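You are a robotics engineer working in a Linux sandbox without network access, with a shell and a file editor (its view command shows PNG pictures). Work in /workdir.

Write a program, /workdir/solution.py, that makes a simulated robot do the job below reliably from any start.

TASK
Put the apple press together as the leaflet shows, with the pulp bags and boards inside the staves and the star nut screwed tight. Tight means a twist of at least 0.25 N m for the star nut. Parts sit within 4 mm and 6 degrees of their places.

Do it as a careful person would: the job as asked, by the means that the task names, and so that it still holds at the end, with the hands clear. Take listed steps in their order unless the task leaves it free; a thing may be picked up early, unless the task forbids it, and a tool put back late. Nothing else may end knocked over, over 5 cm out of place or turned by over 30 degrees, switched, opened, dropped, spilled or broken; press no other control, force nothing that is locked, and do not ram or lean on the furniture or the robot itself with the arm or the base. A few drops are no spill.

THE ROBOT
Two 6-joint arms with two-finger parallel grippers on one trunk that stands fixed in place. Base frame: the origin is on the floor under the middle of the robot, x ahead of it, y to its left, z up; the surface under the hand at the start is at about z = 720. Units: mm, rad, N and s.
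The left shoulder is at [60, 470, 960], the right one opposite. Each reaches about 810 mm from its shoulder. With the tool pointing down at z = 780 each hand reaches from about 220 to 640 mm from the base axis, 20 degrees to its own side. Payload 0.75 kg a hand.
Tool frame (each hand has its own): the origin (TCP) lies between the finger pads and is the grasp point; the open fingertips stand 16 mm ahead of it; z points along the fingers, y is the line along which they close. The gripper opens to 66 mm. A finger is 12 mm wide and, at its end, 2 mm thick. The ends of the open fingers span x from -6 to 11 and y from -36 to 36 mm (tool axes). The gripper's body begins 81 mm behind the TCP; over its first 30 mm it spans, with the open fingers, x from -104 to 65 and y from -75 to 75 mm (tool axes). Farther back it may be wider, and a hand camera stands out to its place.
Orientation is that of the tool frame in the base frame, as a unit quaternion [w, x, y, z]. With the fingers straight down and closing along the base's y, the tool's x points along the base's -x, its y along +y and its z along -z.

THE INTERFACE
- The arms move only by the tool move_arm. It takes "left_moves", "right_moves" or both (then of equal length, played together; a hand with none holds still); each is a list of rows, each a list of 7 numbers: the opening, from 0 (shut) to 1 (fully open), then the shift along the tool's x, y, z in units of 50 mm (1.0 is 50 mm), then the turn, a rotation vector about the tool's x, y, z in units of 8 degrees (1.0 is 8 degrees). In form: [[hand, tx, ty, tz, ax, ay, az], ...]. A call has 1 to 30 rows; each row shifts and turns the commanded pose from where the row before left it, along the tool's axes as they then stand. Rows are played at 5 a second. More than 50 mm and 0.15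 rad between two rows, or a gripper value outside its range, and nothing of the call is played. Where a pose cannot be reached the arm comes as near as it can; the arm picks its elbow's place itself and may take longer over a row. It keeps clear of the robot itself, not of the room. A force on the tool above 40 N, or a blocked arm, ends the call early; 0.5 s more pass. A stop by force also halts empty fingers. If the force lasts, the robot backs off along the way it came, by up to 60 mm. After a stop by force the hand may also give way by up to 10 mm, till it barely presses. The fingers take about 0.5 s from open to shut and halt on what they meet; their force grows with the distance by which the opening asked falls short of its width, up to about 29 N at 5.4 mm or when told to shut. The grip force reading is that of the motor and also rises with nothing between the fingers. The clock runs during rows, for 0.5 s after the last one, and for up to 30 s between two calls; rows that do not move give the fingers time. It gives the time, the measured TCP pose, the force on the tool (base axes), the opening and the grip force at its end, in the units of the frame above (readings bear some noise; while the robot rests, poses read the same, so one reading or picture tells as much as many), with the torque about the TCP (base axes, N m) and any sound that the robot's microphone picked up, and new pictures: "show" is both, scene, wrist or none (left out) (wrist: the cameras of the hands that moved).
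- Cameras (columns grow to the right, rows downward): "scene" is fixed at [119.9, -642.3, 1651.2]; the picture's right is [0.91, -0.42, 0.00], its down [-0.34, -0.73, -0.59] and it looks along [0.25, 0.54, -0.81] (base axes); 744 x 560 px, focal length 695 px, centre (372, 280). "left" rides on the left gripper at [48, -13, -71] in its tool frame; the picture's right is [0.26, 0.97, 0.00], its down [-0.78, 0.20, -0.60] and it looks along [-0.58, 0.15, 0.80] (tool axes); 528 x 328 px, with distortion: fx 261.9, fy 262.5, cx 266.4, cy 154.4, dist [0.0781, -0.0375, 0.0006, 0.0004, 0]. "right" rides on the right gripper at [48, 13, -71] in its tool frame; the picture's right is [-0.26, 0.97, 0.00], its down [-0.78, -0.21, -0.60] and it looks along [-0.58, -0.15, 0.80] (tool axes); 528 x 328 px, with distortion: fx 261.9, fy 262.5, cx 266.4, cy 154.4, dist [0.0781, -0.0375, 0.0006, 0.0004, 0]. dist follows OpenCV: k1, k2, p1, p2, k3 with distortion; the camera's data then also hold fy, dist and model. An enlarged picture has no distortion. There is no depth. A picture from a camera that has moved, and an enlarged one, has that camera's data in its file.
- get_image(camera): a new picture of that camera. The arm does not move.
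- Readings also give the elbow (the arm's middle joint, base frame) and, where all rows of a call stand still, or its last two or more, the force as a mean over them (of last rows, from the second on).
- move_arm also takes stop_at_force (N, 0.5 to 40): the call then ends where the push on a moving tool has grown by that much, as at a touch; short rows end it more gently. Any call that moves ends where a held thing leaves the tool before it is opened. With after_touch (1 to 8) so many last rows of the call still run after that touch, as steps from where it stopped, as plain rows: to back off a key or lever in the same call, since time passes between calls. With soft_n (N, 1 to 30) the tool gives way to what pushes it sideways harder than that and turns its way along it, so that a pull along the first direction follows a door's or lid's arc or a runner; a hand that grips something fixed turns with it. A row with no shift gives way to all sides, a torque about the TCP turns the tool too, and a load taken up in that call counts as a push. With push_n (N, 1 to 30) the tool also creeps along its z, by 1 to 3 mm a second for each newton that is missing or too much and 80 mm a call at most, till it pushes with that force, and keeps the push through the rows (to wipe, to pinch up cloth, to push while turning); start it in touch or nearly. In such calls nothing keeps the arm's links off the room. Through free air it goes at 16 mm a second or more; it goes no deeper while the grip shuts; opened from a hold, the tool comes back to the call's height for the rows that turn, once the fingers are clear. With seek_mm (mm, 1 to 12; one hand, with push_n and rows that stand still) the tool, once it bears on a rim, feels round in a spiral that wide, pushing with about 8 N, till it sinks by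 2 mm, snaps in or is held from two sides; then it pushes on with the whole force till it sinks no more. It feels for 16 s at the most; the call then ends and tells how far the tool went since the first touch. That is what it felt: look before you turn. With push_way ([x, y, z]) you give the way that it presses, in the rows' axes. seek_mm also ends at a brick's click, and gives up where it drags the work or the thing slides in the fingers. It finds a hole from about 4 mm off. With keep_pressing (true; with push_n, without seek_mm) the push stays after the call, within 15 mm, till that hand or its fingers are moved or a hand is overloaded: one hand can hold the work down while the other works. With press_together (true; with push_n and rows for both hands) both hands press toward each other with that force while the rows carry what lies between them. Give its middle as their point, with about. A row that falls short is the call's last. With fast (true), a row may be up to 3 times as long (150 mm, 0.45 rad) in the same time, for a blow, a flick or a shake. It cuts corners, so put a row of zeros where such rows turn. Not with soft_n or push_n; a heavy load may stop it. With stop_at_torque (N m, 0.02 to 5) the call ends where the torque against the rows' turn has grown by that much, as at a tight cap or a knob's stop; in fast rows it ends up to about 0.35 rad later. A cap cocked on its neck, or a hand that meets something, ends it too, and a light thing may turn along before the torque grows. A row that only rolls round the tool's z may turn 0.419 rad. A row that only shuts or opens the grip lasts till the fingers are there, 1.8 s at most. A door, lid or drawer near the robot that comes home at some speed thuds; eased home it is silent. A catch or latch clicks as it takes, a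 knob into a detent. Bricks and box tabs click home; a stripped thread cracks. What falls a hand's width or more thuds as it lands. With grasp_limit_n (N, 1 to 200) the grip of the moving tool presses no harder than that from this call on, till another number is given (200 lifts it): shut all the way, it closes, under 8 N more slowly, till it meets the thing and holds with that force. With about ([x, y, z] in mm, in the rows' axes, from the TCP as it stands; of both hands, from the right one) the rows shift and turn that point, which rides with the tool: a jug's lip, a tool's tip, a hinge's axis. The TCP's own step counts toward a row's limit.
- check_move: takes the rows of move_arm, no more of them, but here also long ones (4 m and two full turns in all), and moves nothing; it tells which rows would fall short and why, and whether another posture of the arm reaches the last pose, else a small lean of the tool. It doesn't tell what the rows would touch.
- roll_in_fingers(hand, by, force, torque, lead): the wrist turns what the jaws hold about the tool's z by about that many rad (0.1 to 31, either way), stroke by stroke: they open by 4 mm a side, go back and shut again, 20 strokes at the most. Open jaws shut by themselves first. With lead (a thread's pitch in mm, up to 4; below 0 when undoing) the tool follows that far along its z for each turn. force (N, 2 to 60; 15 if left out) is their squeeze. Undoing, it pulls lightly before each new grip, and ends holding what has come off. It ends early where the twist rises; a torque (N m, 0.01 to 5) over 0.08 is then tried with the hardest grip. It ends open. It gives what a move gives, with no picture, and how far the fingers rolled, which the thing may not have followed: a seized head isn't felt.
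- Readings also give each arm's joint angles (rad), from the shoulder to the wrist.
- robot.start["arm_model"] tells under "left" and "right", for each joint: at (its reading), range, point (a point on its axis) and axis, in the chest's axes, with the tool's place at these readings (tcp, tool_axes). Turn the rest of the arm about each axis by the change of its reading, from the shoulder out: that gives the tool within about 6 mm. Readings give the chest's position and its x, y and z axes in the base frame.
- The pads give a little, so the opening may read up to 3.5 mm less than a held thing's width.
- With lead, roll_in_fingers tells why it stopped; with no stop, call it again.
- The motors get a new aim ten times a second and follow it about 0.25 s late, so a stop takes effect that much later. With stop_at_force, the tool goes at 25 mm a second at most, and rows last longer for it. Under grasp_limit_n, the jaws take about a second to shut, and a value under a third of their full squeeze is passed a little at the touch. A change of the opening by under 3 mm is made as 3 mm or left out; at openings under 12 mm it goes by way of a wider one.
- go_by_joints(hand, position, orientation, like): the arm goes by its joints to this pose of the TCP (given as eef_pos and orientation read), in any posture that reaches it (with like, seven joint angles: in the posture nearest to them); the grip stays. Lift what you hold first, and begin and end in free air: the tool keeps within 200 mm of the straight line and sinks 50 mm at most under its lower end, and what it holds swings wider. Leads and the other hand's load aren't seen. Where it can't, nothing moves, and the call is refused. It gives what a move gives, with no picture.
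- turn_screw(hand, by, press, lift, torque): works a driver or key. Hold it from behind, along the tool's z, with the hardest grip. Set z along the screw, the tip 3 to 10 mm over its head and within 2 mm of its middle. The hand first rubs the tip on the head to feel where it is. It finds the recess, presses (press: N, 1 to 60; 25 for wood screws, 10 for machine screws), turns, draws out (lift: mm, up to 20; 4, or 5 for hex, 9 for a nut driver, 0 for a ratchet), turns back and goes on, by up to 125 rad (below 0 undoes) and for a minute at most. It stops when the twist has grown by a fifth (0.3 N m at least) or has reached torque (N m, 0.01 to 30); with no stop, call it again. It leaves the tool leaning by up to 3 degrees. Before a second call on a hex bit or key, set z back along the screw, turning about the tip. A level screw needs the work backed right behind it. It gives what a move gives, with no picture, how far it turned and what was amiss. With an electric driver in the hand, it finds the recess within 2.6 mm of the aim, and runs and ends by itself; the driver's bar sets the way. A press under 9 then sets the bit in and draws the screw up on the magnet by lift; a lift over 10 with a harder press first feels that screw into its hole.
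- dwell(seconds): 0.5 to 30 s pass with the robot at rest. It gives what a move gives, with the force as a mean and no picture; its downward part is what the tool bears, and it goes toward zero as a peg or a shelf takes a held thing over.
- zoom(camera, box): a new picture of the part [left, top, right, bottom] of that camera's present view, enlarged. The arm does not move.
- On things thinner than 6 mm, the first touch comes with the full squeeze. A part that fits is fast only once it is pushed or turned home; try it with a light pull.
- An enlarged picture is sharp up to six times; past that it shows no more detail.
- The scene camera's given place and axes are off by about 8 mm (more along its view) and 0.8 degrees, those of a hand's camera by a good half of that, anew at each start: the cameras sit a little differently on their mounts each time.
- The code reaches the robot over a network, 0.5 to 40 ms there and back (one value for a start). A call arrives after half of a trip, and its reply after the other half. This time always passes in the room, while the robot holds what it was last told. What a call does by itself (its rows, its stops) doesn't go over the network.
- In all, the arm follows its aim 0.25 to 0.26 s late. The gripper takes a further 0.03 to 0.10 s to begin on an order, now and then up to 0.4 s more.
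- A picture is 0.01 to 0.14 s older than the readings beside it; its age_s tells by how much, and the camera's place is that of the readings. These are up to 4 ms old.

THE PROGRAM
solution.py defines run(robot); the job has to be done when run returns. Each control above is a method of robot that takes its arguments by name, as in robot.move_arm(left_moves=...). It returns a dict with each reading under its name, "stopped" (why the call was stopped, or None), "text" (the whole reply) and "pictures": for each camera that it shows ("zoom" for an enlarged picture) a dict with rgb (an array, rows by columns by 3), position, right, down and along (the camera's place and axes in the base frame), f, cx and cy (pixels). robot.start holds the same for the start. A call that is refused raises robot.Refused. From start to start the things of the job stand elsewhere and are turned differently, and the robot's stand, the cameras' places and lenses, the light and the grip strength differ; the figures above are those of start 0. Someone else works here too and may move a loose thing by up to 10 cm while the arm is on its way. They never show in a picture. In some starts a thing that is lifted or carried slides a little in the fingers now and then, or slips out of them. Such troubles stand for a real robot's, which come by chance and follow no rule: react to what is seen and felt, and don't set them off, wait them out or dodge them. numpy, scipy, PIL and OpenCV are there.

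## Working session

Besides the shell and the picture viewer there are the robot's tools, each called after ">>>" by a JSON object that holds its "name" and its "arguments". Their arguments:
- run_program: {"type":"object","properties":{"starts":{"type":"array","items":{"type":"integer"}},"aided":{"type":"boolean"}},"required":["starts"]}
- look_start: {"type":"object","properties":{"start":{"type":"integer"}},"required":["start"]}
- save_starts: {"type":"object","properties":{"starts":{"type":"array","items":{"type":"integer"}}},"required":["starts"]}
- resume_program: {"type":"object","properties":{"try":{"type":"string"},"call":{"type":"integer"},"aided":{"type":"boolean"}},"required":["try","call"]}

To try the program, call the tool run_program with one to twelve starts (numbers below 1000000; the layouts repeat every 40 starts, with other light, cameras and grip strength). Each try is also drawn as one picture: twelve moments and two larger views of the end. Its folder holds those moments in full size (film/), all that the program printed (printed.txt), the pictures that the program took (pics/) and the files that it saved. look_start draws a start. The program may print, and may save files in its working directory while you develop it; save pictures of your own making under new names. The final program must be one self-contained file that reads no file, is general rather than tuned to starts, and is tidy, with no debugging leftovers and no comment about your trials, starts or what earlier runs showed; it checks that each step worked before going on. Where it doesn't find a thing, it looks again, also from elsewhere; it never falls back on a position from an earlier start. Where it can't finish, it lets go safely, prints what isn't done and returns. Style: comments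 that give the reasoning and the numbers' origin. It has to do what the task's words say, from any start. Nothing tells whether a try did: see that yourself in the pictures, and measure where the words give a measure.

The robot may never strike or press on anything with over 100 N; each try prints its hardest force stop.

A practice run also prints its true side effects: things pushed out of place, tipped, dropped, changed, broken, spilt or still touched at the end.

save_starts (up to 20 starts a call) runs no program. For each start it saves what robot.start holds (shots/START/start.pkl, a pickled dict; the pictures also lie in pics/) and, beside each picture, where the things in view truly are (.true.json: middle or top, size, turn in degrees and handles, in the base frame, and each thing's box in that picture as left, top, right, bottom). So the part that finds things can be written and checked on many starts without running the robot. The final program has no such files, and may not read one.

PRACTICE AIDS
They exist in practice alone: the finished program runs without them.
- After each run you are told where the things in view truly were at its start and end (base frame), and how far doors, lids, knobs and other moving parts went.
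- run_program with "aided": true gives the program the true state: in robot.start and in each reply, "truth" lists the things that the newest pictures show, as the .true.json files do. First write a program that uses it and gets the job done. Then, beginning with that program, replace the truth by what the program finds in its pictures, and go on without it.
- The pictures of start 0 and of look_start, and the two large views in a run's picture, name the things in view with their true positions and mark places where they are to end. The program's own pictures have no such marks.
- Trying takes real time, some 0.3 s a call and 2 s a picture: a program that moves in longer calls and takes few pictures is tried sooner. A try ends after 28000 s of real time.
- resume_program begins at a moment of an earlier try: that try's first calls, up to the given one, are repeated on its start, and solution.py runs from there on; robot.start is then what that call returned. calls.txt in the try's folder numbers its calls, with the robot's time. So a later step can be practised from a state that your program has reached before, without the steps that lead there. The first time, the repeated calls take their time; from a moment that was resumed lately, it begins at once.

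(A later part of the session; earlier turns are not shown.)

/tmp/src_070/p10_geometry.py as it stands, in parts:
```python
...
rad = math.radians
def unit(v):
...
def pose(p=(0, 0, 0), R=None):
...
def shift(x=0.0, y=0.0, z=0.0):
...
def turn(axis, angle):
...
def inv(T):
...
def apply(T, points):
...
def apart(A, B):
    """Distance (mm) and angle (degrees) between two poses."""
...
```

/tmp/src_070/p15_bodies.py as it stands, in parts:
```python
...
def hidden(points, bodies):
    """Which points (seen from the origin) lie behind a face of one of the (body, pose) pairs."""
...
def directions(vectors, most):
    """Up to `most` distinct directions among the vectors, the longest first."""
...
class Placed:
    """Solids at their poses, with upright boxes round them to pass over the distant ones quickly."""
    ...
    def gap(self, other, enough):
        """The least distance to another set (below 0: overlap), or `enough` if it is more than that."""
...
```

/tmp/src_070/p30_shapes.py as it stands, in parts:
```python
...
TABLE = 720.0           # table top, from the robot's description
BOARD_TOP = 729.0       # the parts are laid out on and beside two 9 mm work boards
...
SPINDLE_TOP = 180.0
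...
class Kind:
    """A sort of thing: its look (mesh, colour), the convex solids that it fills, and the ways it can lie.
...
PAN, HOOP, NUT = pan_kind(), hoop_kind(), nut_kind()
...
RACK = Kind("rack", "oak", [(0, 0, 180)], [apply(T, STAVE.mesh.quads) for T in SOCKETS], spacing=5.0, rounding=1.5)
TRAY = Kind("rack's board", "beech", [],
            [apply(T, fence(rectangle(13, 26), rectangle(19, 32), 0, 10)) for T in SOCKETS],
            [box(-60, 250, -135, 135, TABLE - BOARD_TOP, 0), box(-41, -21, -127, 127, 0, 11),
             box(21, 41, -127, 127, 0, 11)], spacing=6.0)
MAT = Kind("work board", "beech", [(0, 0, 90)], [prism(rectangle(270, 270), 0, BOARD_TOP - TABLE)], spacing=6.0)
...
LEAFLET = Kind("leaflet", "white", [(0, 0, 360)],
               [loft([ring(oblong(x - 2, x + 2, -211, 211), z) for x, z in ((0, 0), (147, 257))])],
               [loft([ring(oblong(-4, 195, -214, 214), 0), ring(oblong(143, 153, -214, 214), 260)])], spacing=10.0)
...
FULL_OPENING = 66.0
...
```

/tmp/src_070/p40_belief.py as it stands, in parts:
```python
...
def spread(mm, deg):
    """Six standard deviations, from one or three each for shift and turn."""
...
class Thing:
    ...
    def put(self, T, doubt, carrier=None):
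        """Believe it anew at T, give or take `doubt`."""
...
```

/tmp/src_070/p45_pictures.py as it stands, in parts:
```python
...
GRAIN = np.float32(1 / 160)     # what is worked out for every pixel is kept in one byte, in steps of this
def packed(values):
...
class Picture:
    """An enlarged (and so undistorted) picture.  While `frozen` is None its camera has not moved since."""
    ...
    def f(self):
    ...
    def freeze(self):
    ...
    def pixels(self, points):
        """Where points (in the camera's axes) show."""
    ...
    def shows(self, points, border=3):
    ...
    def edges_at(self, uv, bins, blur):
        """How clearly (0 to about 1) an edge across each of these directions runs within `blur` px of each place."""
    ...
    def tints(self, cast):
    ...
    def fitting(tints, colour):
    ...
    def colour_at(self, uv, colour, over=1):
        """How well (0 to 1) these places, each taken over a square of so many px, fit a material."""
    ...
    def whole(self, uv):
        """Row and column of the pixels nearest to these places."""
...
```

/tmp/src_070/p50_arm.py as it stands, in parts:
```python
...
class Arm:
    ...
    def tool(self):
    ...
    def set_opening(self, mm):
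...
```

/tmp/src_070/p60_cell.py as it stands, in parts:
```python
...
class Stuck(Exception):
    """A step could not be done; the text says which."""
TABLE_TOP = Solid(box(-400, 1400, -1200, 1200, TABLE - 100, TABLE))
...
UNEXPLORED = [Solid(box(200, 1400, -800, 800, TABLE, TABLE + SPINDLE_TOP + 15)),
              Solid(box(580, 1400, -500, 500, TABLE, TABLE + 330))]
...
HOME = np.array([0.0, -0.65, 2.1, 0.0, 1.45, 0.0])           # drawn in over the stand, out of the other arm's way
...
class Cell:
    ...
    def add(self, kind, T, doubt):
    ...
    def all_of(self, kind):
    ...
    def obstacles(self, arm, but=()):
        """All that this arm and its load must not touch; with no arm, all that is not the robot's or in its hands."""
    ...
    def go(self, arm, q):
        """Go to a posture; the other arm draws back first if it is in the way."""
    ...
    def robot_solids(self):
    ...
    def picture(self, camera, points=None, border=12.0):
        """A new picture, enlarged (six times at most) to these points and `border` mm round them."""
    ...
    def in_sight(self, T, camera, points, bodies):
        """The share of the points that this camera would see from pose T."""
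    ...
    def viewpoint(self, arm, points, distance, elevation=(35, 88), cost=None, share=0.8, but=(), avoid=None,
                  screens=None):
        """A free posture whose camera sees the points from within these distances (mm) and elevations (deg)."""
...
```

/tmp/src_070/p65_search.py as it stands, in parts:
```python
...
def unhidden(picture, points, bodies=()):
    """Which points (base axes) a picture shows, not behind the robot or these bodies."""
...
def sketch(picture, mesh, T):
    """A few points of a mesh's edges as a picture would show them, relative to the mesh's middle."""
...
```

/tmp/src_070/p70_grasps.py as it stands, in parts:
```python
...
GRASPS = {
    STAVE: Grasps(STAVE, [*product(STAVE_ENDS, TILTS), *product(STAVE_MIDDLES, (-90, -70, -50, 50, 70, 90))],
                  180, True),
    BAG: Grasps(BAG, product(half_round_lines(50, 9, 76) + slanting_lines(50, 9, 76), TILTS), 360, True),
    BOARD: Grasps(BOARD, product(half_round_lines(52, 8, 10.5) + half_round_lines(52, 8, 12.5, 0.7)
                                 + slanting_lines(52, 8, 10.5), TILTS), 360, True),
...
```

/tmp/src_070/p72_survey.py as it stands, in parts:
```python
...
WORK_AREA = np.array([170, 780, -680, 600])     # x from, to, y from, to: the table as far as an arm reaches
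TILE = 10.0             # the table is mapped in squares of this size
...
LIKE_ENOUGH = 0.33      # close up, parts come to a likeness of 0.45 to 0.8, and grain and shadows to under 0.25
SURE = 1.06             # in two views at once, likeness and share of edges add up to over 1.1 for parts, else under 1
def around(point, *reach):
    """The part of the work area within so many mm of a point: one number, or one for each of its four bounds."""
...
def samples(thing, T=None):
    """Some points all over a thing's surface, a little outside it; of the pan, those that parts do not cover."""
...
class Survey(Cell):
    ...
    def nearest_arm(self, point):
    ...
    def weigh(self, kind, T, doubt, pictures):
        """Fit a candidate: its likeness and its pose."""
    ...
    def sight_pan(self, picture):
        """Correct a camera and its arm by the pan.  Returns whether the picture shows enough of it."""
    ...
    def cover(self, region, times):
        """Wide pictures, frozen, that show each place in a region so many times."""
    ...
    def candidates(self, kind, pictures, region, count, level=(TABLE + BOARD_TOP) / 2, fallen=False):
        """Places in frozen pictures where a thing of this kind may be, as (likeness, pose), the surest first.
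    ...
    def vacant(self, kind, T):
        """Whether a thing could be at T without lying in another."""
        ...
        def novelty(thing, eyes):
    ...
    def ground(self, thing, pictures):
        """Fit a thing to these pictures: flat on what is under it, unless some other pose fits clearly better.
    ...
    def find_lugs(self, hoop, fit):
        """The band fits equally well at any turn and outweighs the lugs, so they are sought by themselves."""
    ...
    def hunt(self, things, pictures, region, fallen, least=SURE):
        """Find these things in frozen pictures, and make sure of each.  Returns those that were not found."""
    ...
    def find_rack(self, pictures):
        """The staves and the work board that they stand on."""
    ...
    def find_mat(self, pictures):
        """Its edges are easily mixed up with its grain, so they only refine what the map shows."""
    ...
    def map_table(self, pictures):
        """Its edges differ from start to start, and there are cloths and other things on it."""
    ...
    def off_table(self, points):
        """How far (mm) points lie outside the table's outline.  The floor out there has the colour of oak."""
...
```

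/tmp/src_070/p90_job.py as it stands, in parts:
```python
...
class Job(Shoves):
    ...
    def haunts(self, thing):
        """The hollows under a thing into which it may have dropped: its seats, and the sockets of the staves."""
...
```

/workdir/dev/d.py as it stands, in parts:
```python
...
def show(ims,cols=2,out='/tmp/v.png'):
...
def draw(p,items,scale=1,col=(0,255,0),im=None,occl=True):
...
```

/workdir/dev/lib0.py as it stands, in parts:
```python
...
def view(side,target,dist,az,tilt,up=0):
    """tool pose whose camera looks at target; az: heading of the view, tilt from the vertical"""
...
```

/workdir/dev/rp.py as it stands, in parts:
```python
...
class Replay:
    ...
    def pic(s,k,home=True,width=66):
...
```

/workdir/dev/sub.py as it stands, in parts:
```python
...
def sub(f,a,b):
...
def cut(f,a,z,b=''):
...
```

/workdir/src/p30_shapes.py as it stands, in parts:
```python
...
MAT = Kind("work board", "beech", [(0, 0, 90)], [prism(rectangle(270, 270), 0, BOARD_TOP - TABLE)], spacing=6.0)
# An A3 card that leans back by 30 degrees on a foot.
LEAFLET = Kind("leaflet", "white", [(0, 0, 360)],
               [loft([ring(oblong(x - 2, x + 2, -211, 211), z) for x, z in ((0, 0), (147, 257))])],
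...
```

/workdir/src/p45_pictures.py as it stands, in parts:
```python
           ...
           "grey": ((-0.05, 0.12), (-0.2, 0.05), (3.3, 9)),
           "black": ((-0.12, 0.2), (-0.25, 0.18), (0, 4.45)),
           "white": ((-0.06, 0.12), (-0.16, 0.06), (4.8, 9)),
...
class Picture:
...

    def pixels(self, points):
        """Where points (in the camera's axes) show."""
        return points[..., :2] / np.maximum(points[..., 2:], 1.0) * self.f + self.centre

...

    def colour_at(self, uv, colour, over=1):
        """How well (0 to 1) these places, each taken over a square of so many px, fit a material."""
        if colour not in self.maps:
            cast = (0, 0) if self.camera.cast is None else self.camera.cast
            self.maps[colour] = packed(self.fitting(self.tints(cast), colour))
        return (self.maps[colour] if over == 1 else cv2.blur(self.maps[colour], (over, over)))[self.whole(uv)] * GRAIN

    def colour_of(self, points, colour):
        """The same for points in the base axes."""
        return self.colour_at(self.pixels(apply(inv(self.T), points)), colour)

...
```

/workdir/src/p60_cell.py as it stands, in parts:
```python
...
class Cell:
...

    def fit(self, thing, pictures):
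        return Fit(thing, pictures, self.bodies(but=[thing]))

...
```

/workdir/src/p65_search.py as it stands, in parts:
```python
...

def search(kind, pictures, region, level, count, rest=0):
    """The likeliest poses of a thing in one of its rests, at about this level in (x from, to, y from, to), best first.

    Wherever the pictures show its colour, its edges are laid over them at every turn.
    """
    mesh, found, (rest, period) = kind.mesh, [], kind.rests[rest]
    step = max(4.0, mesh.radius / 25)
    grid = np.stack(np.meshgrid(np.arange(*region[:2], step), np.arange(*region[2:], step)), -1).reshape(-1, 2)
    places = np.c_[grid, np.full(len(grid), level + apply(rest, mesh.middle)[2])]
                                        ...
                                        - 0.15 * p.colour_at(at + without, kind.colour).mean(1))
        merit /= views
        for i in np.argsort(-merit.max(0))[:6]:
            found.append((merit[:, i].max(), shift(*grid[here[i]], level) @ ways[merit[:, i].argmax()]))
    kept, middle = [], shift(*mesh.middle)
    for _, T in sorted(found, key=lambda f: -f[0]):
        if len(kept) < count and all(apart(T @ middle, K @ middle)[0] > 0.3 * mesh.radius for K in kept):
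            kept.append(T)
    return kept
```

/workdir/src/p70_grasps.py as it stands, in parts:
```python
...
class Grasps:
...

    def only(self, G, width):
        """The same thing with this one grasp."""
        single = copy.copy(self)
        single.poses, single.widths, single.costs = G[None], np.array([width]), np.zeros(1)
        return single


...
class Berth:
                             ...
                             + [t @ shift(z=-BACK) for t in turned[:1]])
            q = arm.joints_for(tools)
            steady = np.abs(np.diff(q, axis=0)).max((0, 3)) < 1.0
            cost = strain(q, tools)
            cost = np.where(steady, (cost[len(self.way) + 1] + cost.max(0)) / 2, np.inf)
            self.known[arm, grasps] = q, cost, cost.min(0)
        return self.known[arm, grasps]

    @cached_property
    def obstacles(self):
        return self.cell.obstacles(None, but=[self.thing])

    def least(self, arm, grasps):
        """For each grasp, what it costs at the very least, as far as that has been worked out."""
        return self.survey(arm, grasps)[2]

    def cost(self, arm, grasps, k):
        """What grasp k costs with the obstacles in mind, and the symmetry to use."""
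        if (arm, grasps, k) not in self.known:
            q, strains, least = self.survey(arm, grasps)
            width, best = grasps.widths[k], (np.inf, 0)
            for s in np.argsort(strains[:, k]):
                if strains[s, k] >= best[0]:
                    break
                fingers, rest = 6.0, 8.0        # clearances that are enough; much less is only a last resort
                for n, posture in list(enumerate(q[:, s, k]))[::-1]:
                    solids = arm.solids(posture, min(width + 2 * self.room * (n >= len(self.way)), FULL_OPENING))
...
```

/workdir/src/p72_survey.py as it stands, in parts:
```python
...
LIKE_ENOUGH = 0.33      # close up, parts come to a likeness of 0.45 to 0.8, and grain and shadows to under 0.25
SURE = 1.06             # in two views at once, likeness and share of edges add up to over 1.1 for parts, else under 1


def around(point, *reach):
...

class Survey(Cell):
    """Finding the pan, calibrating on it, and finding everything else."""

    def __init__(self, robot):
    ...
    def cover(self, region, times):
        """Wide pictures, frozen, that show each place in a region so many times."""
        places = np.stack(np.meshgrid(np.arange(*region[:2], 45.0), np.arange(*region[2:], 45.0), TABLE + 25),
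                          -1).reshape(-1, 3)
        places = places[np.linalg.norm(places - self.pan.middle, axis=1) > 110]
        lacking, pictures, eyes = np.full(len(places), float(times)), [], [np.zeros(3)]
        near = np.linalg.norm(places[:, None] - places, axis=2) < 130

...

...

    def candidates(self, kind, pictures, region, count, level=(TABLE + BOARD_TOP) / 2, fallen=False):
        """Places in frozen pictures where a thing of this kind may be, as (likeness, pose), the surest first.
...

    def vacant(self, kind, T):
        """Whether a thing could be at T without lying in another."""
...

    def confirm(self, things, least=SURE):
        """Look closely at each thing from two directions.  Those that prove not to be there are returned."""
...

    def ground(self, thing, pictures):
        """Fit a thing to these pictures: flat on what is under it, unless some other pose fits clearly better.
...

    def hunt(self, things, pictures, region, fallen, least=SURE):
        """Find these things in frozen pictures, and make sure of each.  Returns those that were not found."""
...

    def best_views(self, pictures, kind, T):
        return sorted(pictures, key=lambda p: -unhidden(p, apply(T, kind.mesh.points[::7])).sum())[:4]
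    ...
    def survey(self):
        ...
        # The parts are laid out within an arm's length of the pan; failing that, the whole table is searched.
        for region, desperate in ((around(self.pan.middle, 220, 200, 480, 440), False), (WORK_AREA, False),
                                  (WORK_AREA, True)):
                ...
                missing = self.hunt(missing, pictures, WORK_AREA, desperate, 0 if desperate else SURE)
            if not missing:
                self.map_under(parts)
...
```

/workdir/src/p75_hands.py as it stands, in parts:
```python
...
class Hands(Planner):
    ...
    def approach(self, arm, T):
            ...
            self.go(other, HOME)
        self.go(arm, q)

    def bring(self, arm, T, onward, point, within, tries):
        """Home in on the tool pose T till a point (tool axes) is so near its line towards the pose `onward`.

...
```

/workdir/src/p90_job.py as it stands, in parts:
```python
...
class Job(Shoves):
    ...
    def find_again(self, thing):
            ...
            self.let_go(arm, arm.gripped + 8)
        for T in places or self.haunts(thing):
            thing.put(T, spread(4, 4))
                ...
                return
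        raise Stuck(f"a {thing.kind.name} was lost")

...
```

```bash
cd /workdir; cat dev/sub.py; grep -n "search(" src/*.py dev/h*.py dev/mock.py dev/dropsim.py; sed -n 1,30p src/p10_geometry.py; python - <<'E'
exec(open('/workdir/dev/sub.py').read())
cut('p65_search','def search(kind, pictures, region','    return kept\n','''def lattice(step, *bounds):
    """Points so far apart in a box given as x from, to, y from, to, and z from, to or just one level."""
    axes = [np.arange(low, high, step) for low, high in zip(bounds[::2], bounds[1::2])] + [*bounds[4:5]][len(bounds) - 5:]
    return np.stack(np.meshgrid(*axes), -1).reshape(-1, 3)


def colour_shares(kind, picture, places, size):
    """The share of a thing's colour in a square of `size` times its radius round each place."""
    seen = apply(inv(picture.T), places)
    shown = picture.shows(seen)
    px = size * kind.mesh.radius * picture.f / seen[shown, 2].mean() if shown.any() else 0
    return shown * picture.colour_at(picture.pixels(seen), kind.colour, int(px) + 1)


def search(kind, pictures, places, ways, step, bodies=()):
    """Poses of a thing, best first, with its middle at one of these places (`step` mm apart) and turned one of these ways.

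    Wherever the pictures show its colour, its edges are laid over them at every turn.
    """
    mesh, found = kind.mesh, []
    ways = [pose(R=way[:3, :3]) @ shift(*-mesh.middle) for way in ways]
    coloured = np.array([colour_shares(kind, p, places, 1.6) > 0.16 for p in pictures])
    places, coloured = places[coloured.any(0)], coloured[:, coloured.any(0)]
    shown = np.array([unhidden(p, places, bodies) for p in pictures])
    worth = np.flatnonzero((coloured & shown).sum(0) > 0.6 * shown.sum(0))
    # Within a tile the thing looks the same but for a shift.
    tiles = np.unique((places[worth] - places[worth].min(0, initial=1e4)) // 80, axis=0, return_inverse=True)[1].ravel()
    for tile in np.unique(tiles):
        here = worth[tiles == tile]
        merit, views, centre = np.zeros((len(ways), len(here))), np.full(len(here), 0.6), pose(places[here].mean(0))
        px_per_mm = [p.f / apart(p.T, centre)[0] for p in pictures]
        for v in np.argsort(-shown[:, here].mean(1) * np.minimum(px_per_mm, 1.2))[:5]:
            p, seen = pictures[v], shown[v, here]
            if seen.any():
                blur = min((2, 4, 7), key=lambda b: abs(b - 0.75 * step * px_per_mm[v]))
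                at = np.round(p.pixels(apply(inv(p.T), places[here])) * 1.5 / blur) * seen[:, None] * blur / 1.5
                at, back = np.unique(at[:, None].astype(np.float32), axis=0, return_inverse=True)
                views += seen
                for k, way in enumerate(ways):
                    uv, bins, within, without = sketch(p, mesh, centre @ way)
                    merit[k] += seen * (p.edges_at(at + uv, bins, blur).mean(1)
                                        + 0.4 * p.colour_at(at + within, kind.colour).mean(1)
                                        - 0.15 * p.colour_at(at + without, kind.colour).mean(1))[back.ravel()]
        merit /= views
        best = {(merit[:, i].argmax(), i) for i in np.argsort(-merit.max(0))[:6]}
        best |= {(k, merit[k].argmax()) for k in np.argsort(-merit.max(1))[:100]}
        found += [(merit[k, i], pose(places[here[i]]) @ ways[k]) for k, i in best]
    return [T for _, T in sorted(found, key=lambda f: -f[0])]


def sift(kind, poses, count, degrees=180):
    """The first few poses that differ from each other in their place, or by more than so many degrees."""
    kept, middle = [], shift(*kind.mesh.middle)
    for T in poses:
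        if len(kept) < count and all((apart(T @ middle, K @ middle) > np.array([0.3 * kind.mesh.radius, degrees])).any()
                                     for K in kept):
            kept.append(T)
    return kept


def search_level(kind, pictures, region, level, count, rest=0, bodies=()):
    """The likeliest poses of a thing in one of its rests, at about this level in (x from, to, y from, to)."""
    (rest, period), step = kind.rests[rest], max(4.0, kind.mesh.radius / 25)
    ways = [turn(Z, angle) @ rest for angle in np.linspace(-period, period, math.ceil(
        period * kind.mesh.radius / (1.9 * step)), endpoint=False) / 2]
    places = lattice(step, *region, level + apply(rest, kind.mesh.middle)[2])
    return sift(kind, search(kind, pictures, places, ways, step, bodies), count)
''')
E
```

```text
def _p(f): return '/workdir/'+f if '/' in f else '/workdir/src/'+f+'.py'
def sub(f,a,b):
    f=_p(f); s=open(f).read(); assert s.count(a)==1,(f,s.count(a),a); open(f,'w').write(s.replace(a,b))
def cut(f,a,z,b=''):
    "replace from the start of text a up to (not including) text z"
    f=_p(f); s=open(f).read(); i=s.index(a); j=s.index(z,i) if z else len(s); open(f,'w').write(s[:i]+b+s[j:])
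src/p45_pictures.py:188:        self.search()
src/p45_pictures.py:199:    def search(self):
src/p65_search.py:30:def search(kind, pictures, region, level, count, rest=0):
src/p72_survey.py:63:                           for T in search(PAN, pictures, WORK_AREA, TABLE, 5)]
src/p72_survey.py:173:            for T in search(kind, pictures, region, level, count, rest):
src/p90_job.py:64:                best = max([before] + search(PAN, [picture], around(before[:3, 3], 130), TABLE, 4), key=likeness)
"""Put the apple press together as its leaflet shows, and screw the star nut tight.

The arms are soft and their readings are off by millimetres and degrees, while the parts fit to about a millimetre.
So one Kalman filter keeps the errors of both arms and all cameras along with the pose of every thing, and it is
corrected by fitting the things' outlines to the edges in pictures.  The pan is the common landmark.

The job: find the pan and calibrate on it, find the parts and map the table, then for each seat in the leaflet's order
plan an arm and a grasp, carry the part there under the other hand's camera, and look whether it sits.  A part that
slips is measured anew in the fingers; one that was moved or has fallen is searched for and fetched.
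"""
import copy
import math
from collections import Counter
from functools import cached_property
from itertools import product

import cv2
import numpy as np
from scipy import ndimage
from scipy.optimize import linear_sum_assignment
from scipy.spatial import ConvexHull
from scipy.spatial.transform import Rotation

# ---------------------------------------------------------------- geometry
# A pose is a 4 x 4 matrix, in mm.  Angles are in rad unless a name says deg.

X, Y, Z = np.eye(3)
rad = math.radians
```

```bash
cd /workdir; python - <<'E'
exec(open('/workdir/dev/sub.py').read())
sub('p65_search',"bodies), count)\n    return kept\n","bodies), count)\n")
sub('p65_search','''    axes = [np.arange(low, high, step) for low, high in zip(bounds[::2], bounds[1::2])] + [*bounds[4:5]][len(bounds) - 5:]
    return np.stack(np.meshgrid(*axes), -1).reshape(-1, 3)''','''    levels = np.arange(*bounds[4:], step) if len(bounds) > 5 else bounds[4]
    return np.stack(np.meshgrid(np.arange(*bounds[:2], step), np.arange(*bounds[2:4], step), levels), -1).reshape(-1, 3)''')
sub('p65_search','''def colour_shares(kind, picture, places, size):
    """The share of a thing's colour in a square of `size` times its radius round each place."""
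    seen = apply(inv(picture.T), places)
    shown = picture.shows(seen)
    px = size * kind.mesh.radius * picture.f / seen[shown, 2].mean() if shown.any() else 0
    return shown * picture.colour_at(picture.pixels(seen), kind.colour, int(px) + 1)
''','''def shares(picture, values, places, mm):
    """The mean of a picture's map of values over a square of about so many mm round each place in view."""
    seen = apply(inv(picture.T), places)
    shown = picture.shows(seen)
    px = int(mm * picture.f / seen[shown, 2].mean()) + 1 if shown.any() else 1
    return shown * cv2.blur(values, (px, px))[picture.whole(picture.pixels(seen))] * GRAIN


def unexplained(picture, colour, bodies):
    """A picture's map of a colour, without what the robot and these bodies cover."""
    uv = np.moveaxis(np.mgrid[2:picture.size[1]:4, 2:picture.size[0]:4][::-1], 0, -1)
    far = np.dstack([(uv - picture.centre) / picture.f, np.ones(uv.shape[:2])]).reshape(-1, 3) * 2000
    free = ~hidden(far, [(body, inv(picture.T) @ T) for body, T in picture.robot_solids + bodies])
    free = cv2.erode(free.reshape(uv.shape[:2]).astype(np.uint8), None)
    return picture.colour_map(colour) * cv2.resize(free, picture.size.tolist(), interpolation=cv2.INTER_NEAREST)
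''')
sub('p65_search',"[colour_shares(kind, p, places, 1.6) > 0.16 for p in pictures]","[shares(p, p.colour_map(kind.colour), places, 1.6 * mesh.radius) > 0.16 for p in pictures]")
cut('p45_pictures','    def colour_at(self, uv, colour, over=1):','    def colour_of','''    def colour_map(self, colour):
        if colour not in self.maps:
            cast = (0, 0) if self.camera.cast is None else self.camera.cast
            self.maps[colour] = packed(self.fitting(self.tints(cast), colour))
        return self.maps[colour]

    def colour_at(self, uv, colour):
        """How well (0 to 1) these places fit a material."""
        return self.colour_map(colour)[self.whole(uv)] * GRAIN

''')
sub('p45_pictures','''    def pixels(self, points):''','''    def reduced(self, point):
        """A frozen copy in which a pixel is about a millimetre at that point."""
        times = max(self.f / np.linalg.norm(point - self.T[:3, 3]), 1)
        rgb = cv2.resize(self.rgb, None, fx=1 / times, fy=1 / times, interpolation=cv2.INTER_AREA)
        cx, cy = (self.centre + 0.5) / times
        small = Picture(self.camera, {"rgb": rgb, "f": self.given_f / times, "cx": cx, "cy": cy}, self.robot_solids)
        small.frozen = self.T
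        return small

    def pixels(self, points):''')
sub('p45_pictures','"black": ((-0.12, 0.2), (-0.25, 0.18), (0, 4.45))','"black": ((-0.12, 0.2), (-0.25, 0.18), (0, 4.6))')
sub('p30_shapes','''LEAFLET = Kind("leaflet", "white", [(0, 0, 360)],''','''LEAFLET = Kind("leaflet", "white", [(0, 0, 90)],''')
sub('p30_shapes','''# An A3 card that leans back by 30 degrees on a foot.''','''# An A3 card that leans back by 30 degrees on a foot.  It faces the robot, to within 45 degrees.''')
sub('p72_survey','for T in search(PAN, pictures, WORK_AREA, TABLE, 5)','for T in search_level(PAN, pictures, WORK_AREA, TABLE, 5)')
sub('p90_job','best = max([before] + search(PAN, [picture], around(before[:3, 3], 130), TABLE, 4), key=likeness)','''near = around(before[:3, 3], 130)
                best = max([before] + search_level(PAN, [picture], near, TABLE, 4), key=likeness)''')
sub('p70_grasps','''    def only(self, G, width):''','''    @cached_property
    def attitudes(self):
        """All the ways in which the thing can be turned, about 20 degrees apart."""
        k = np.arange(200)
        height = 1 - (k + 0.5) / 100
        spiral = np.c_[np.sqrt(1 - height[:, None] ** 2) * np.c_[np.cos(2.4 * k), np.sin(2.4 * k)], height]
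        ups = []
        for up in np.r_[[Z, -Z, Y, -Y], spiral]:
            if all((self.symmetries[:, :3, :3] @ up @ other).max() < math.cos(rad(14)) for other in ups):
                ups.append(up)
        return [turn(Z, rad(degrees)) @ turn(Y, -math.acos(z)) @ turn(Z, -math.atan2(y, x))
                for x, y, z in ups for degrees in range(0, 360, 18)]

    def only(self, G, width):''')

sub('p72_survey','''        places = np.stack(np.meshgrid(np.arange(*region[:2], 45.0), np.arange(*region[2:], 45.0), TABLE + 25),
                          -1).reshape(-1, 3)
        places = places[np.linalg.norm(places - self.pan.middle, axis=1) > 110]
''','''        places = lattice(45.0, *region, TABLE + 25)
        places[np.linalg.norm((places - self.pan.middle)[:, :2], axis=1) < 95, 2] = TABLE + SPINDLE_TOP
''')
sub('p72_survey','''                self.go(arm, q)
                pictures.append(self.picture(arm.camera))
                self.sight_pan(pictures[-1])
                eyes''','''                self.look_from(arm, q)
                pictures.append(self.picture(arm.camera))
                self.sight_pan(pictures[-1])
                eyes''')
sub('p60_cell','''    def fit(self, thing, pictures):''','''    def look_from(self, arm, q):
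        """Go to a viewpoint, and get the fingers out of the picture."""
        self.go(arm, q)
        if arm.width < 50 and not arm.load:
            arm.set_opening(FULL_OPENING)

    def fit(self, thing, pictures):''')
cut('p72_survey','    def candidates(self','    def vacant','''    def candidates(self, kind, pictures, region, count, level=(TABLE + BOARD_TOP) / 2, rest=0):
        """Places in frozen pictures where a thing may be in one of its rests, as (likeness, pose), the surest first."""
        weighed = []
        doubt = spread((6, 6, 0.5), (0.1, 0.1, 2)) if kind is RACK else spread(4, 4)
        for T in search_level(kind, pictures, region, level, count, rest, self.bodies()):
            middle = apply(T, kind.mesh.middle)
            near = [p for p in pictures if unhidden(p, middle[None], self.bodies())[0]]
            near = sorted(near, key=lambda p: np.linalg.norm(p.T[:3, 3] - middle) / p.f)[:4]
            # The table's edge, with the floor behind it, looks much like a strip of oak.
            outside = -np.inf if kind is RACK else self.off_table(middle)
            if near and outside < 2 * TILE:
                value, T = self.weigh(kind, T, doubt, near)
                weighed.append((value * (0.7 if len(near) == 1 else 1) * (0.5 if outside > -TILE else 1), T))
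        return sorted(weighed, key=lambda w: -w[0])

    def blobs(self, kind, pictures, region, count):
        """Poses at the places, high or low, where frozen pictures agree on a thing's colour and nothing known has it."""
        places = lattice(10.0, *region, TABLE + 8, TABLE + SPINDLE_TOP + 25)
        places = places[self.off_table(places) < 40]
        alike = [(t.kind.mesh, t.T) for t in self.things if t.kind.colour == kind.colour]
        maps = [unexplained(p, kind.colour, alike) for p in pictures]
        votes = np.sqrt([sum(shares(p, m, places, size * kind.mesh.radius) for size in (0.6, 1.8)) / 2
                         for p, m in zip(pictures, maps)])
        worth = (votes > 0.35).sum(0) > 1
        places, votes = places[worth], votes[:, worth]
        shown = np.array([unhidden(p, places, self.bodies()) for p in pictures])
        merit, found = (votes * shown).sum(0) / (shown.sum(0) + 0.8), []
        while len(found) < count and merit.max(initial=0) > 0.25:
            found.append(places[merit.argmax()])
            merit[np.linalg.norm(places - found[-1], axis=1) < kind.mesh.radius + 15] = 0
        return [pose(place - kind.mesh.middle) for place in found]

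''')
cut('p72_survey','    def confirm(self','    def ground','''    def close_up(self, thing, ways):
        """Bring a camera close to a thing, from another direction than these if it can be.  Returns it, or None."""
        arm = self.nearest_arm(thing.middle)
        for share, far in ((0.9, 320), (0.6, 450), (0.3, 450)):
            q = self.viewpoint(arm, samples(thing), (190, far), (35, 85),
                               lambda T, _: -4 * np.minimum(novelty(T[:, :3, 3] - thing.middle, ways), 0.6), share,
                               but=[thing])
            if q is not None:
                self.look_from(arm, q)
                return arm.camera
        return None

    def confirm(self, things):
        """Look closely at each thing from two directions.  Those that prove not to be there are returned."""
        ways = {t: [-Z] for t in things}        # from which it has been looked at
        good = {t: [] for t in things}          # the pictures that show it
        false = []

        def note(thing, way, picture):
            ways[thing].append(way)
            good[thing] += [picture.freeze()] if picture else []
            if len(good[thing]) == 2 or len(ways[thing]) - len(good[thing]) > 2:
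                pictures = good.pop(thing)
                if len(pictures) < 2 or self.ground(thing, pictures) < SURE:
                    false.append(thing)

        while good:
            target = min(good, key=lambda t: min(np.linalg.norm(t.middle - a.tool[:3, 3]) for a in self.arms))
            camera = self.close_up(target, ways[target])
            if not camera:
                note(target, Z, None)
                continue
            for thing in list(good):
                bodies, way = self.bodies(but=[thing]) + self.robot_solids(), camera.T[:3, 3] - thing.middle
                if thing is target or (novelty(way, ways[thing]) > 0.4 and np.linalg.norm(way) < 400 and
                                       self.in_sight(camera.T, camera, samples(thing), bodies) > 0.9):
                    picture = self.picture(camera, samples(thing), 22)
                    fit = self.fit(thing, [picture])
                    if thing.kind is HOOP and fit.likeness > LIKE_ENOUGH:
                        self.find_lugs(thing, fit)
                        fit = self.fit(thing, [picture])
                    note(thing, unit(way), picture if fit.likeness > LIKE_ENOUGH else None)
        return false

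    def examine(self, thing, T, least=SURE):
        """Look from three directions for a thing that lies anyhow near the pose T.  Returns whether it is there."""
        kind, ways, pictures = thing.kind, [-Z], []
        thing.put(T, spread(4, 4))
        self.things.append(thing)
        ball = thing.middle + kind.mesh.radius * np.r_[np.eye(3), -np.eye(3)]
        while len(pictures) < 3 and (camera := self.close_up(thing, ways)):
            pictures.append(self.picture(camera, ball, 16).freeze())
            ways.append(unit(camera.T[:3, 3] - thing.middle))
            if shares(pictures[0], pictures[0].colour_map(kind.colour), thing.middle[None], 2 * kind.mesh.radius) < 0.05:
                break
        if len(pictures) < 2 or self.identify(thing, pictures) < least:
            self.things.remove(thing)
        return thing in self.things

    def identify(self, thing, pictures):
        """Fit a thing to close pictures, trying it in every attitude near where it is.  Returns the fit's merit."""
        kind, weighed = thing.kind, []
        everything = self.obstacles(None, but=[thing])
        floor = Placed([(TABLE_TOP, np.eye(4))] + [t.solids()[0] for t in self.things if t.kind in (MAT, TRAY)])
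        poses = search(kind, [p.reduced(thing.middle) for p in pictures], thing.middle + lattice(5.0, *(-25, 26) * 3),
                       GRASPS[kind].attitudes, 5.0, self.bodies(but=[thing]))
        for T in sift(kind, [thing.T] + poses, 14, 25):
            thing.put(T, spread(3, 6))
            fit = self.fit(thing, pictures)
            # Upside down, the nut shows much the same outline, but it would then hover or be sunk in the table.
            solids = Placed(thing.solids(fit.T))
            absurd = max(solids.gap(everything, 30), -solids.gap(floor, 0), 4) - 4
            weighed.append((fit.likeness + fit.score - absurd / 25 - (not self.vacant(kind, fit.T, thing)), fit.T))
        merit, T = max(weighed, key=lambda w: w[0])
        thing.put(T, spread(2, 2))
        if kind is HOOP:
            self.find_lugs(thing, self.fit(thing, pictures))
        self.ground(thing, pictures)
        return merit

''')
cut('p72_survey','    def vacant','    def close_up','''    def vacant(self, kind, T, but=None):
        """Whether a thing could be at T without lying in another.  The pan and the hoop are hollow."""
        others = [s for t in self.things if t is not but and t.kind not in (MAT, TRAY) for s in t.solids()]
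        return Placed([(s, T) for s in kind.solids]).gap(Placed(others), 0) > -5

''')
sub('p72_survey','''class Survey(Cell):''','''def novelty(vectors, ways):
    """How far (0 to 2) the directions of these vectors are from all of those ways."""
    vectors = vectors / np.linalg.norm(vectors, axis=-1, keepdims=True)
    return np.min([np.linalg.norm(vectors - way, axis=-1) for way in ways], 0)


class Survey(Cell):''')
cut('p72_survey','    def hunt(self','    def best_views','''    def hunt(self, things, pictures):
        """Find these things upright in frozen pictures, and make sure of each.  Returns those that were not found."""
        counts = Counter(t.kind for t in things)
        places = {kind: [T for value, T in self.candidates(kind, pictures, WORK_AREA, 2 + 3 * n) if value > 0.15]
                  for kind, n in counts.items()}
        missing = list(things)
        for _ in range(6):
            tried = []
            for thing in missing:
                places[thing.kind] = [T for T in places[thing.kind] if self.vacant(thing.kind, T)]
                if places[thing.kind]:
                    thing.put(places[thing.kind].pop(0), spread(4, 4))
                    self.things.append(thing)
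                    tried.append(thing)
            if not tried:
                break
            false = self.confirm(tried)
            self.things = [t for t in self.things if t not in false]
            missing = [t for t in missing if t not in self.things]
        return missing

    def track_down(self, thing, pictures, region, least=SURE):
        """Find a thing in frozen pictures, however it lies, and make sure of it.  Returns whether it was found."""
        kind, tried = thing.kind, []
        resting = sorted((c for rest in range(len(kind.rests)) for c in self.candidates(kind, pictures, region, 4, rest=rest)
                          if self.vacant(kind, c[1])), key=lambda c: -c[0])
        likely, doubtful = ([T for value, T in resting if low < value <= high] for low, high in ((0.35, 1), (0.15, 0.35)))
        for T in likely[:2] + self.blobs(kind, pictures, region, 3) + likely[2:] + doubtful:
            middle = apply(T, kind.mesh.middle)
            if len(tried) < 7 and all(math.dist(middle, other) > 20 for other in tried):
                tried.append(middle)
                if self.examine(thing, T, least):
                    return True
        return False

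    def find_leaflet(self):
        """It stands behind the pan, higher than anything else."""
        x, y = self.pan.T[:2, 3]
        pictures, weighed = [], [(0, None)]
        for arm in self.arms * 3:
            q = self.viewpoint(arm, np.array([[x + 250, y, TABLE + 110]]), (430, 600), (25, 55),
                               lambda T, _: -3 * T[:, 0, 2])
            if q is not None:
                self.go(arm, q)
                pictures.append(self.picture(arm.camera).freeze())
                self.go(arm, HOME)
            if len(pictures) > 1:
                for T in search_level(LEAFLET, pictures, (x + 150, x + 480, y - 300, y + 300), TABLE, 4):
                    for _ in range(3):      # it is so large that the search tells its place to some centimetres only
                        value, T = self.weigh(LEAFLET, T, spread((15, 15, 0.5), (0.1, 0.1, 3)), pictures)
                    weighed.append((value, T))
            value, T = max(weighed, key=lambda w: w[0])
            if value > 0.55 - 0.05 * len(pictures):
                self.add(LEAFLET, T, spread(2, 1))
                self.unexplored = UNEXPLORED[:1]
                return
        raise Stuck("the leaflet was not found")

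''')
cut('p72_survey','''        for region, desperate in''','''            if not missing:''','''        for region, least in ((around(self.pan.middle, 220, 200, 480, 440), SURE), (WORK_AREA, SURE), (WORK_AREA, UNSURE)):
            pictures = self.cover(region, 3)
            if not self.all_of(TRAY):
                self.find_rack(pictures)
            self.map_table(pictures)
            if self.all_of(TRAY) and not self.all_of(MAT):
                self.find_mat(pictures)
            if self.all_of(MAT):
                missing = [t for t in self.hunt(missing, pictures) if not self.track_down(t, pictures, region, least)]
''')
sub('p72_survey','''else under 1
''','''else under 1
UNSURE = 0.8            # will do when nothing better turns up anywhere
''')
cut('p90_job','''        for T in places or self.haunts(thing):''','''        raise Stuck(f"a {thing.kind.name} was lost")''','''        if any(self.examine(thing, T) for T in places or self.haunts(thing)):
            return
        for region, least in ((near, SURE), (WORK_AREA, SURE), (near, UNSURE)):
            if self.track_down(thing, self.cover(region, 3), region, least):
                return
''')
sub('dev/rp.py','search(PAN','search_level(PAN')
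E
cat > /tmp/a.py <<'E'
exec(open('/workdir/dev/rp.py').read())
for k in GRASPS: print(k.name,len(GRASPS[k].attitudes))
for run,n in (('070',39),('069',20),('069',21),('070',33),('070',34),('069',26),('070',30),('070',37)):
    R=Replay(run,n); c=R.c
    pictures=[R.pic(k).freeze() for k in R.rest[:2]]
    x,y=c.pan.T[:2,3]; t=time.time(); out=[]
    for T in search_level(LEAFLET, pictures, (x + 150, x + 480, y - 300, y + 300), TABLE, 4):
        T0=T
        for _ in range(3): value, T = c.weigh(LEAFLET, T, spread((15, 15, 0.5), (0.1, 0.1, 3)), pictures)
        out.append((round(value,2),T0[:2,3].round(),T[:2,3].round()))
    print(n,round(time.time()-t,1),*out)
E
time python /tmp/a.py 2>&1 | sed 's/np.float64//g;s/array//g'
```

```text
stave 680
bag 1180
board 1180
block 140
washer 140
nut 580
hoop 1420
39 1.5 ((0.77), ([816.,  45.]), ([779.,  52.])) ((0.22), ([827., 164.]), ([817., 162.])) ((0.34), ([805., -49.]), ([767., -56.])) ((0.15), ([ 852., -179.]), ([ 815., -117.]))
20 1.7 ((0.58), ([603.,  93.]), ([583.,  76.])) ((0.51), ([708.,  99.]), ([583.,  76.])) ((0.19), ([705., -67.]), ([695., -72.])) ((0.33), ([666.,  56.]), ([630.,  82.]))
21 1.7 ((0.15), ([ 611., -138.]), ([ 608., -164.])) ((0.16), ([611., -45.]), ([616., -49.])) ((0.05), ([ 553., -313.]), ([ 550., -318.])) ((0.14), ([ 722., -118.]), ([ 706., -161.]))
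33 1.4 ((0.57), ([686.,  92.]), ([683.,  85.])) ((0.57), ([779.,  88.]), ([683.,  85.])) ((0.57), ([675., 191.]), ([683.,  85.])) ((0.57), ([752., -17.]), ([683.,  85.]))
34 1.5 ((0.8), ([ 637., -141.]), ([ 635., -125.])) ((0.8), ([ 693., -219.]), ([ 635., -125.])) ((0.23), ([615., -12.]), ([613., -13.])) ((0.18), ([615.,  76.]), ([606.,  84.]))
26 1.5 ((0.56), ([655., 131.]), ([653., 132.])) ((0.3), ([698.,   6.]), ([651.,  23.])) ((0.23), ([665., 240.]), ([654., 240.])) ((0.55), ([744., 104.]), ([653., 132.]))
30 1.5 ((0.66), ([739.,  18.]), ([708.,  33.])) ((0.29), ([760., -70.]), ([726., -76.])) ((0.31), ([707., 147.]), ([711., 145.])) ((0.29), ([852.,  23.]), ([872.,  27.]))
Traceback (most recent call last):
  File "/tmp/a.py", line 4, in <module>
    R=Replay(run,n); c=R.c
  File "<string>", line 21, in __init__
  File "/workdir/src/p72_survey.py", line 131, in find_spout
    raise Stuck("the pan's spout was not made out")
Stuck: the pan's spout was not made out
real	0m38.643s
user	1m2.792s
sys	0m0.581s
```

```bash
cd /workdir; cat > /tmp/a.py <<'E'
exec(open('/workdir/dev/rp.py').read())
R=Replay('069',21); c=R.c
pictures=[R.pic(k).freeze() for k in R.rest[:3]]; print([p.camera.name for p in pictures],[a.errors[:6]*57 for a in c.arms])
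T=shift(728.35,-161.86,720)@turn(Z,rad(2.76))@shift(-73.5)
for p in pictures: print(c.weigh(LEAFLET, T, spread((15, 15, 0.5), (0.1, 0.1, 3)), [p])[0])
show([draw(p,[(LEAFLET.mesh,T),(PAN.mesh,c.pan.T)]) for p in pictures],3)
E
python /tmp/a.py; grep -n "fit.*pan" runs/069_start21/log.txt | sed -n 14,27p | cut -c1-150
```

```text
['left', 'right', 'left'] [array([ 0.45,  0.21,  0.65,  0.08,  0.71, -1.42]), array([ 0.35, -0.23,  0.39,  0.88, -2.19,  2.23])]
0.10060131649861585
0.6355610706059497
0.18236799258046502
14:  33    70   fit 14 pan r like 0.58 score 0.77 col 0.75 n 1085 surp 0.8 moved [ 0.02 -1.26  0.  ] [-0.   -0.    0.14]
15:  33    70   fit 15 pan r like 0.60 score 0.78 col 0.80 n 997 surp 1.2 moved [ 1.2   0.15 -0.  ] [-0.    0.   -0.04]
16:  33    70   fit 16 pan r like 0.66 score 0.79 col 0.79 n 1187 surp 1.9 moved [-1.28 -0.36  0.01] [-0.    0.   -0.03]
17:  33    70   fit 17 pan r like 0.57 score 0.77 col 0.73 n 1036 surp 1.8 moved [-0.25  0.04 -0.01] [0.   0.   0.09]
18:  33    70   fit 18 pan r like 0.65 score 0.78 col 0.77 n 1164 surp 1.1 moved [-0.31  0.23 -0.  ] [-0.   -0.    0.06]
19:  33    70   fit 19 pan l like 0.65 score 0.79 col 0.85 n 1179 surp 0.3 moved [ 0.13 -0.34  0.  ] [ 0.   -0.   -0.02]
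20:  33    70   fit 20 pan l like 0.65 score 0.78 col 0.82 n 1138 surp 0.7 moved [-0.31  0.42  0.  ] [ 0.   -0.    0.04]
21:  33    70   fit 21 pan l like 0.60 score 0.78 col 0.70 n 1008 surp 2.2 moved [-0.51 -0.41  0.  ] [ 0.   -0.    0.08]
22:  33    70   fit 22 pan l like 0.68 score 0.79 col 0.78 n 1213 surp 1.4 moved [0.44 0.72 0.  ] [ 0.   -0.   -0.07]
23:  33    70   fit 23 pan l like 0.61 score 0.78 col 0.84 n 997 surp 2.1 moved [ 0.74 -0.65 -0.01] [ 0.   -0.   -0.09]
24:  33    70   fit 24 pan l like 0.63 score 0.80 col 0.85 n 1078 surp 1.7 moved [-0.08  0.14  0.  ] [0. 0. 0.]
25:  34     0   fit 25 pan s like 0.72 score 0.81 col 0.83 n 564 surp 0.9 moved [-0.69 -0.78 -0.  ] [ 0.   -0.   -0.14]
28:  45     0   fit 26 pan l like 0.21 score 0.76 col 0.35 n 349 surp 1.8 moved [-0.05  0.28  0.  ] [ 0.01 -0.    0.01]
29:  47     0   fit 27 pan l like 0.00 score 0.00 col 0.00 n 0 surp 0.0 moved [0. 0. 0.] [0. 0. 0.]
```

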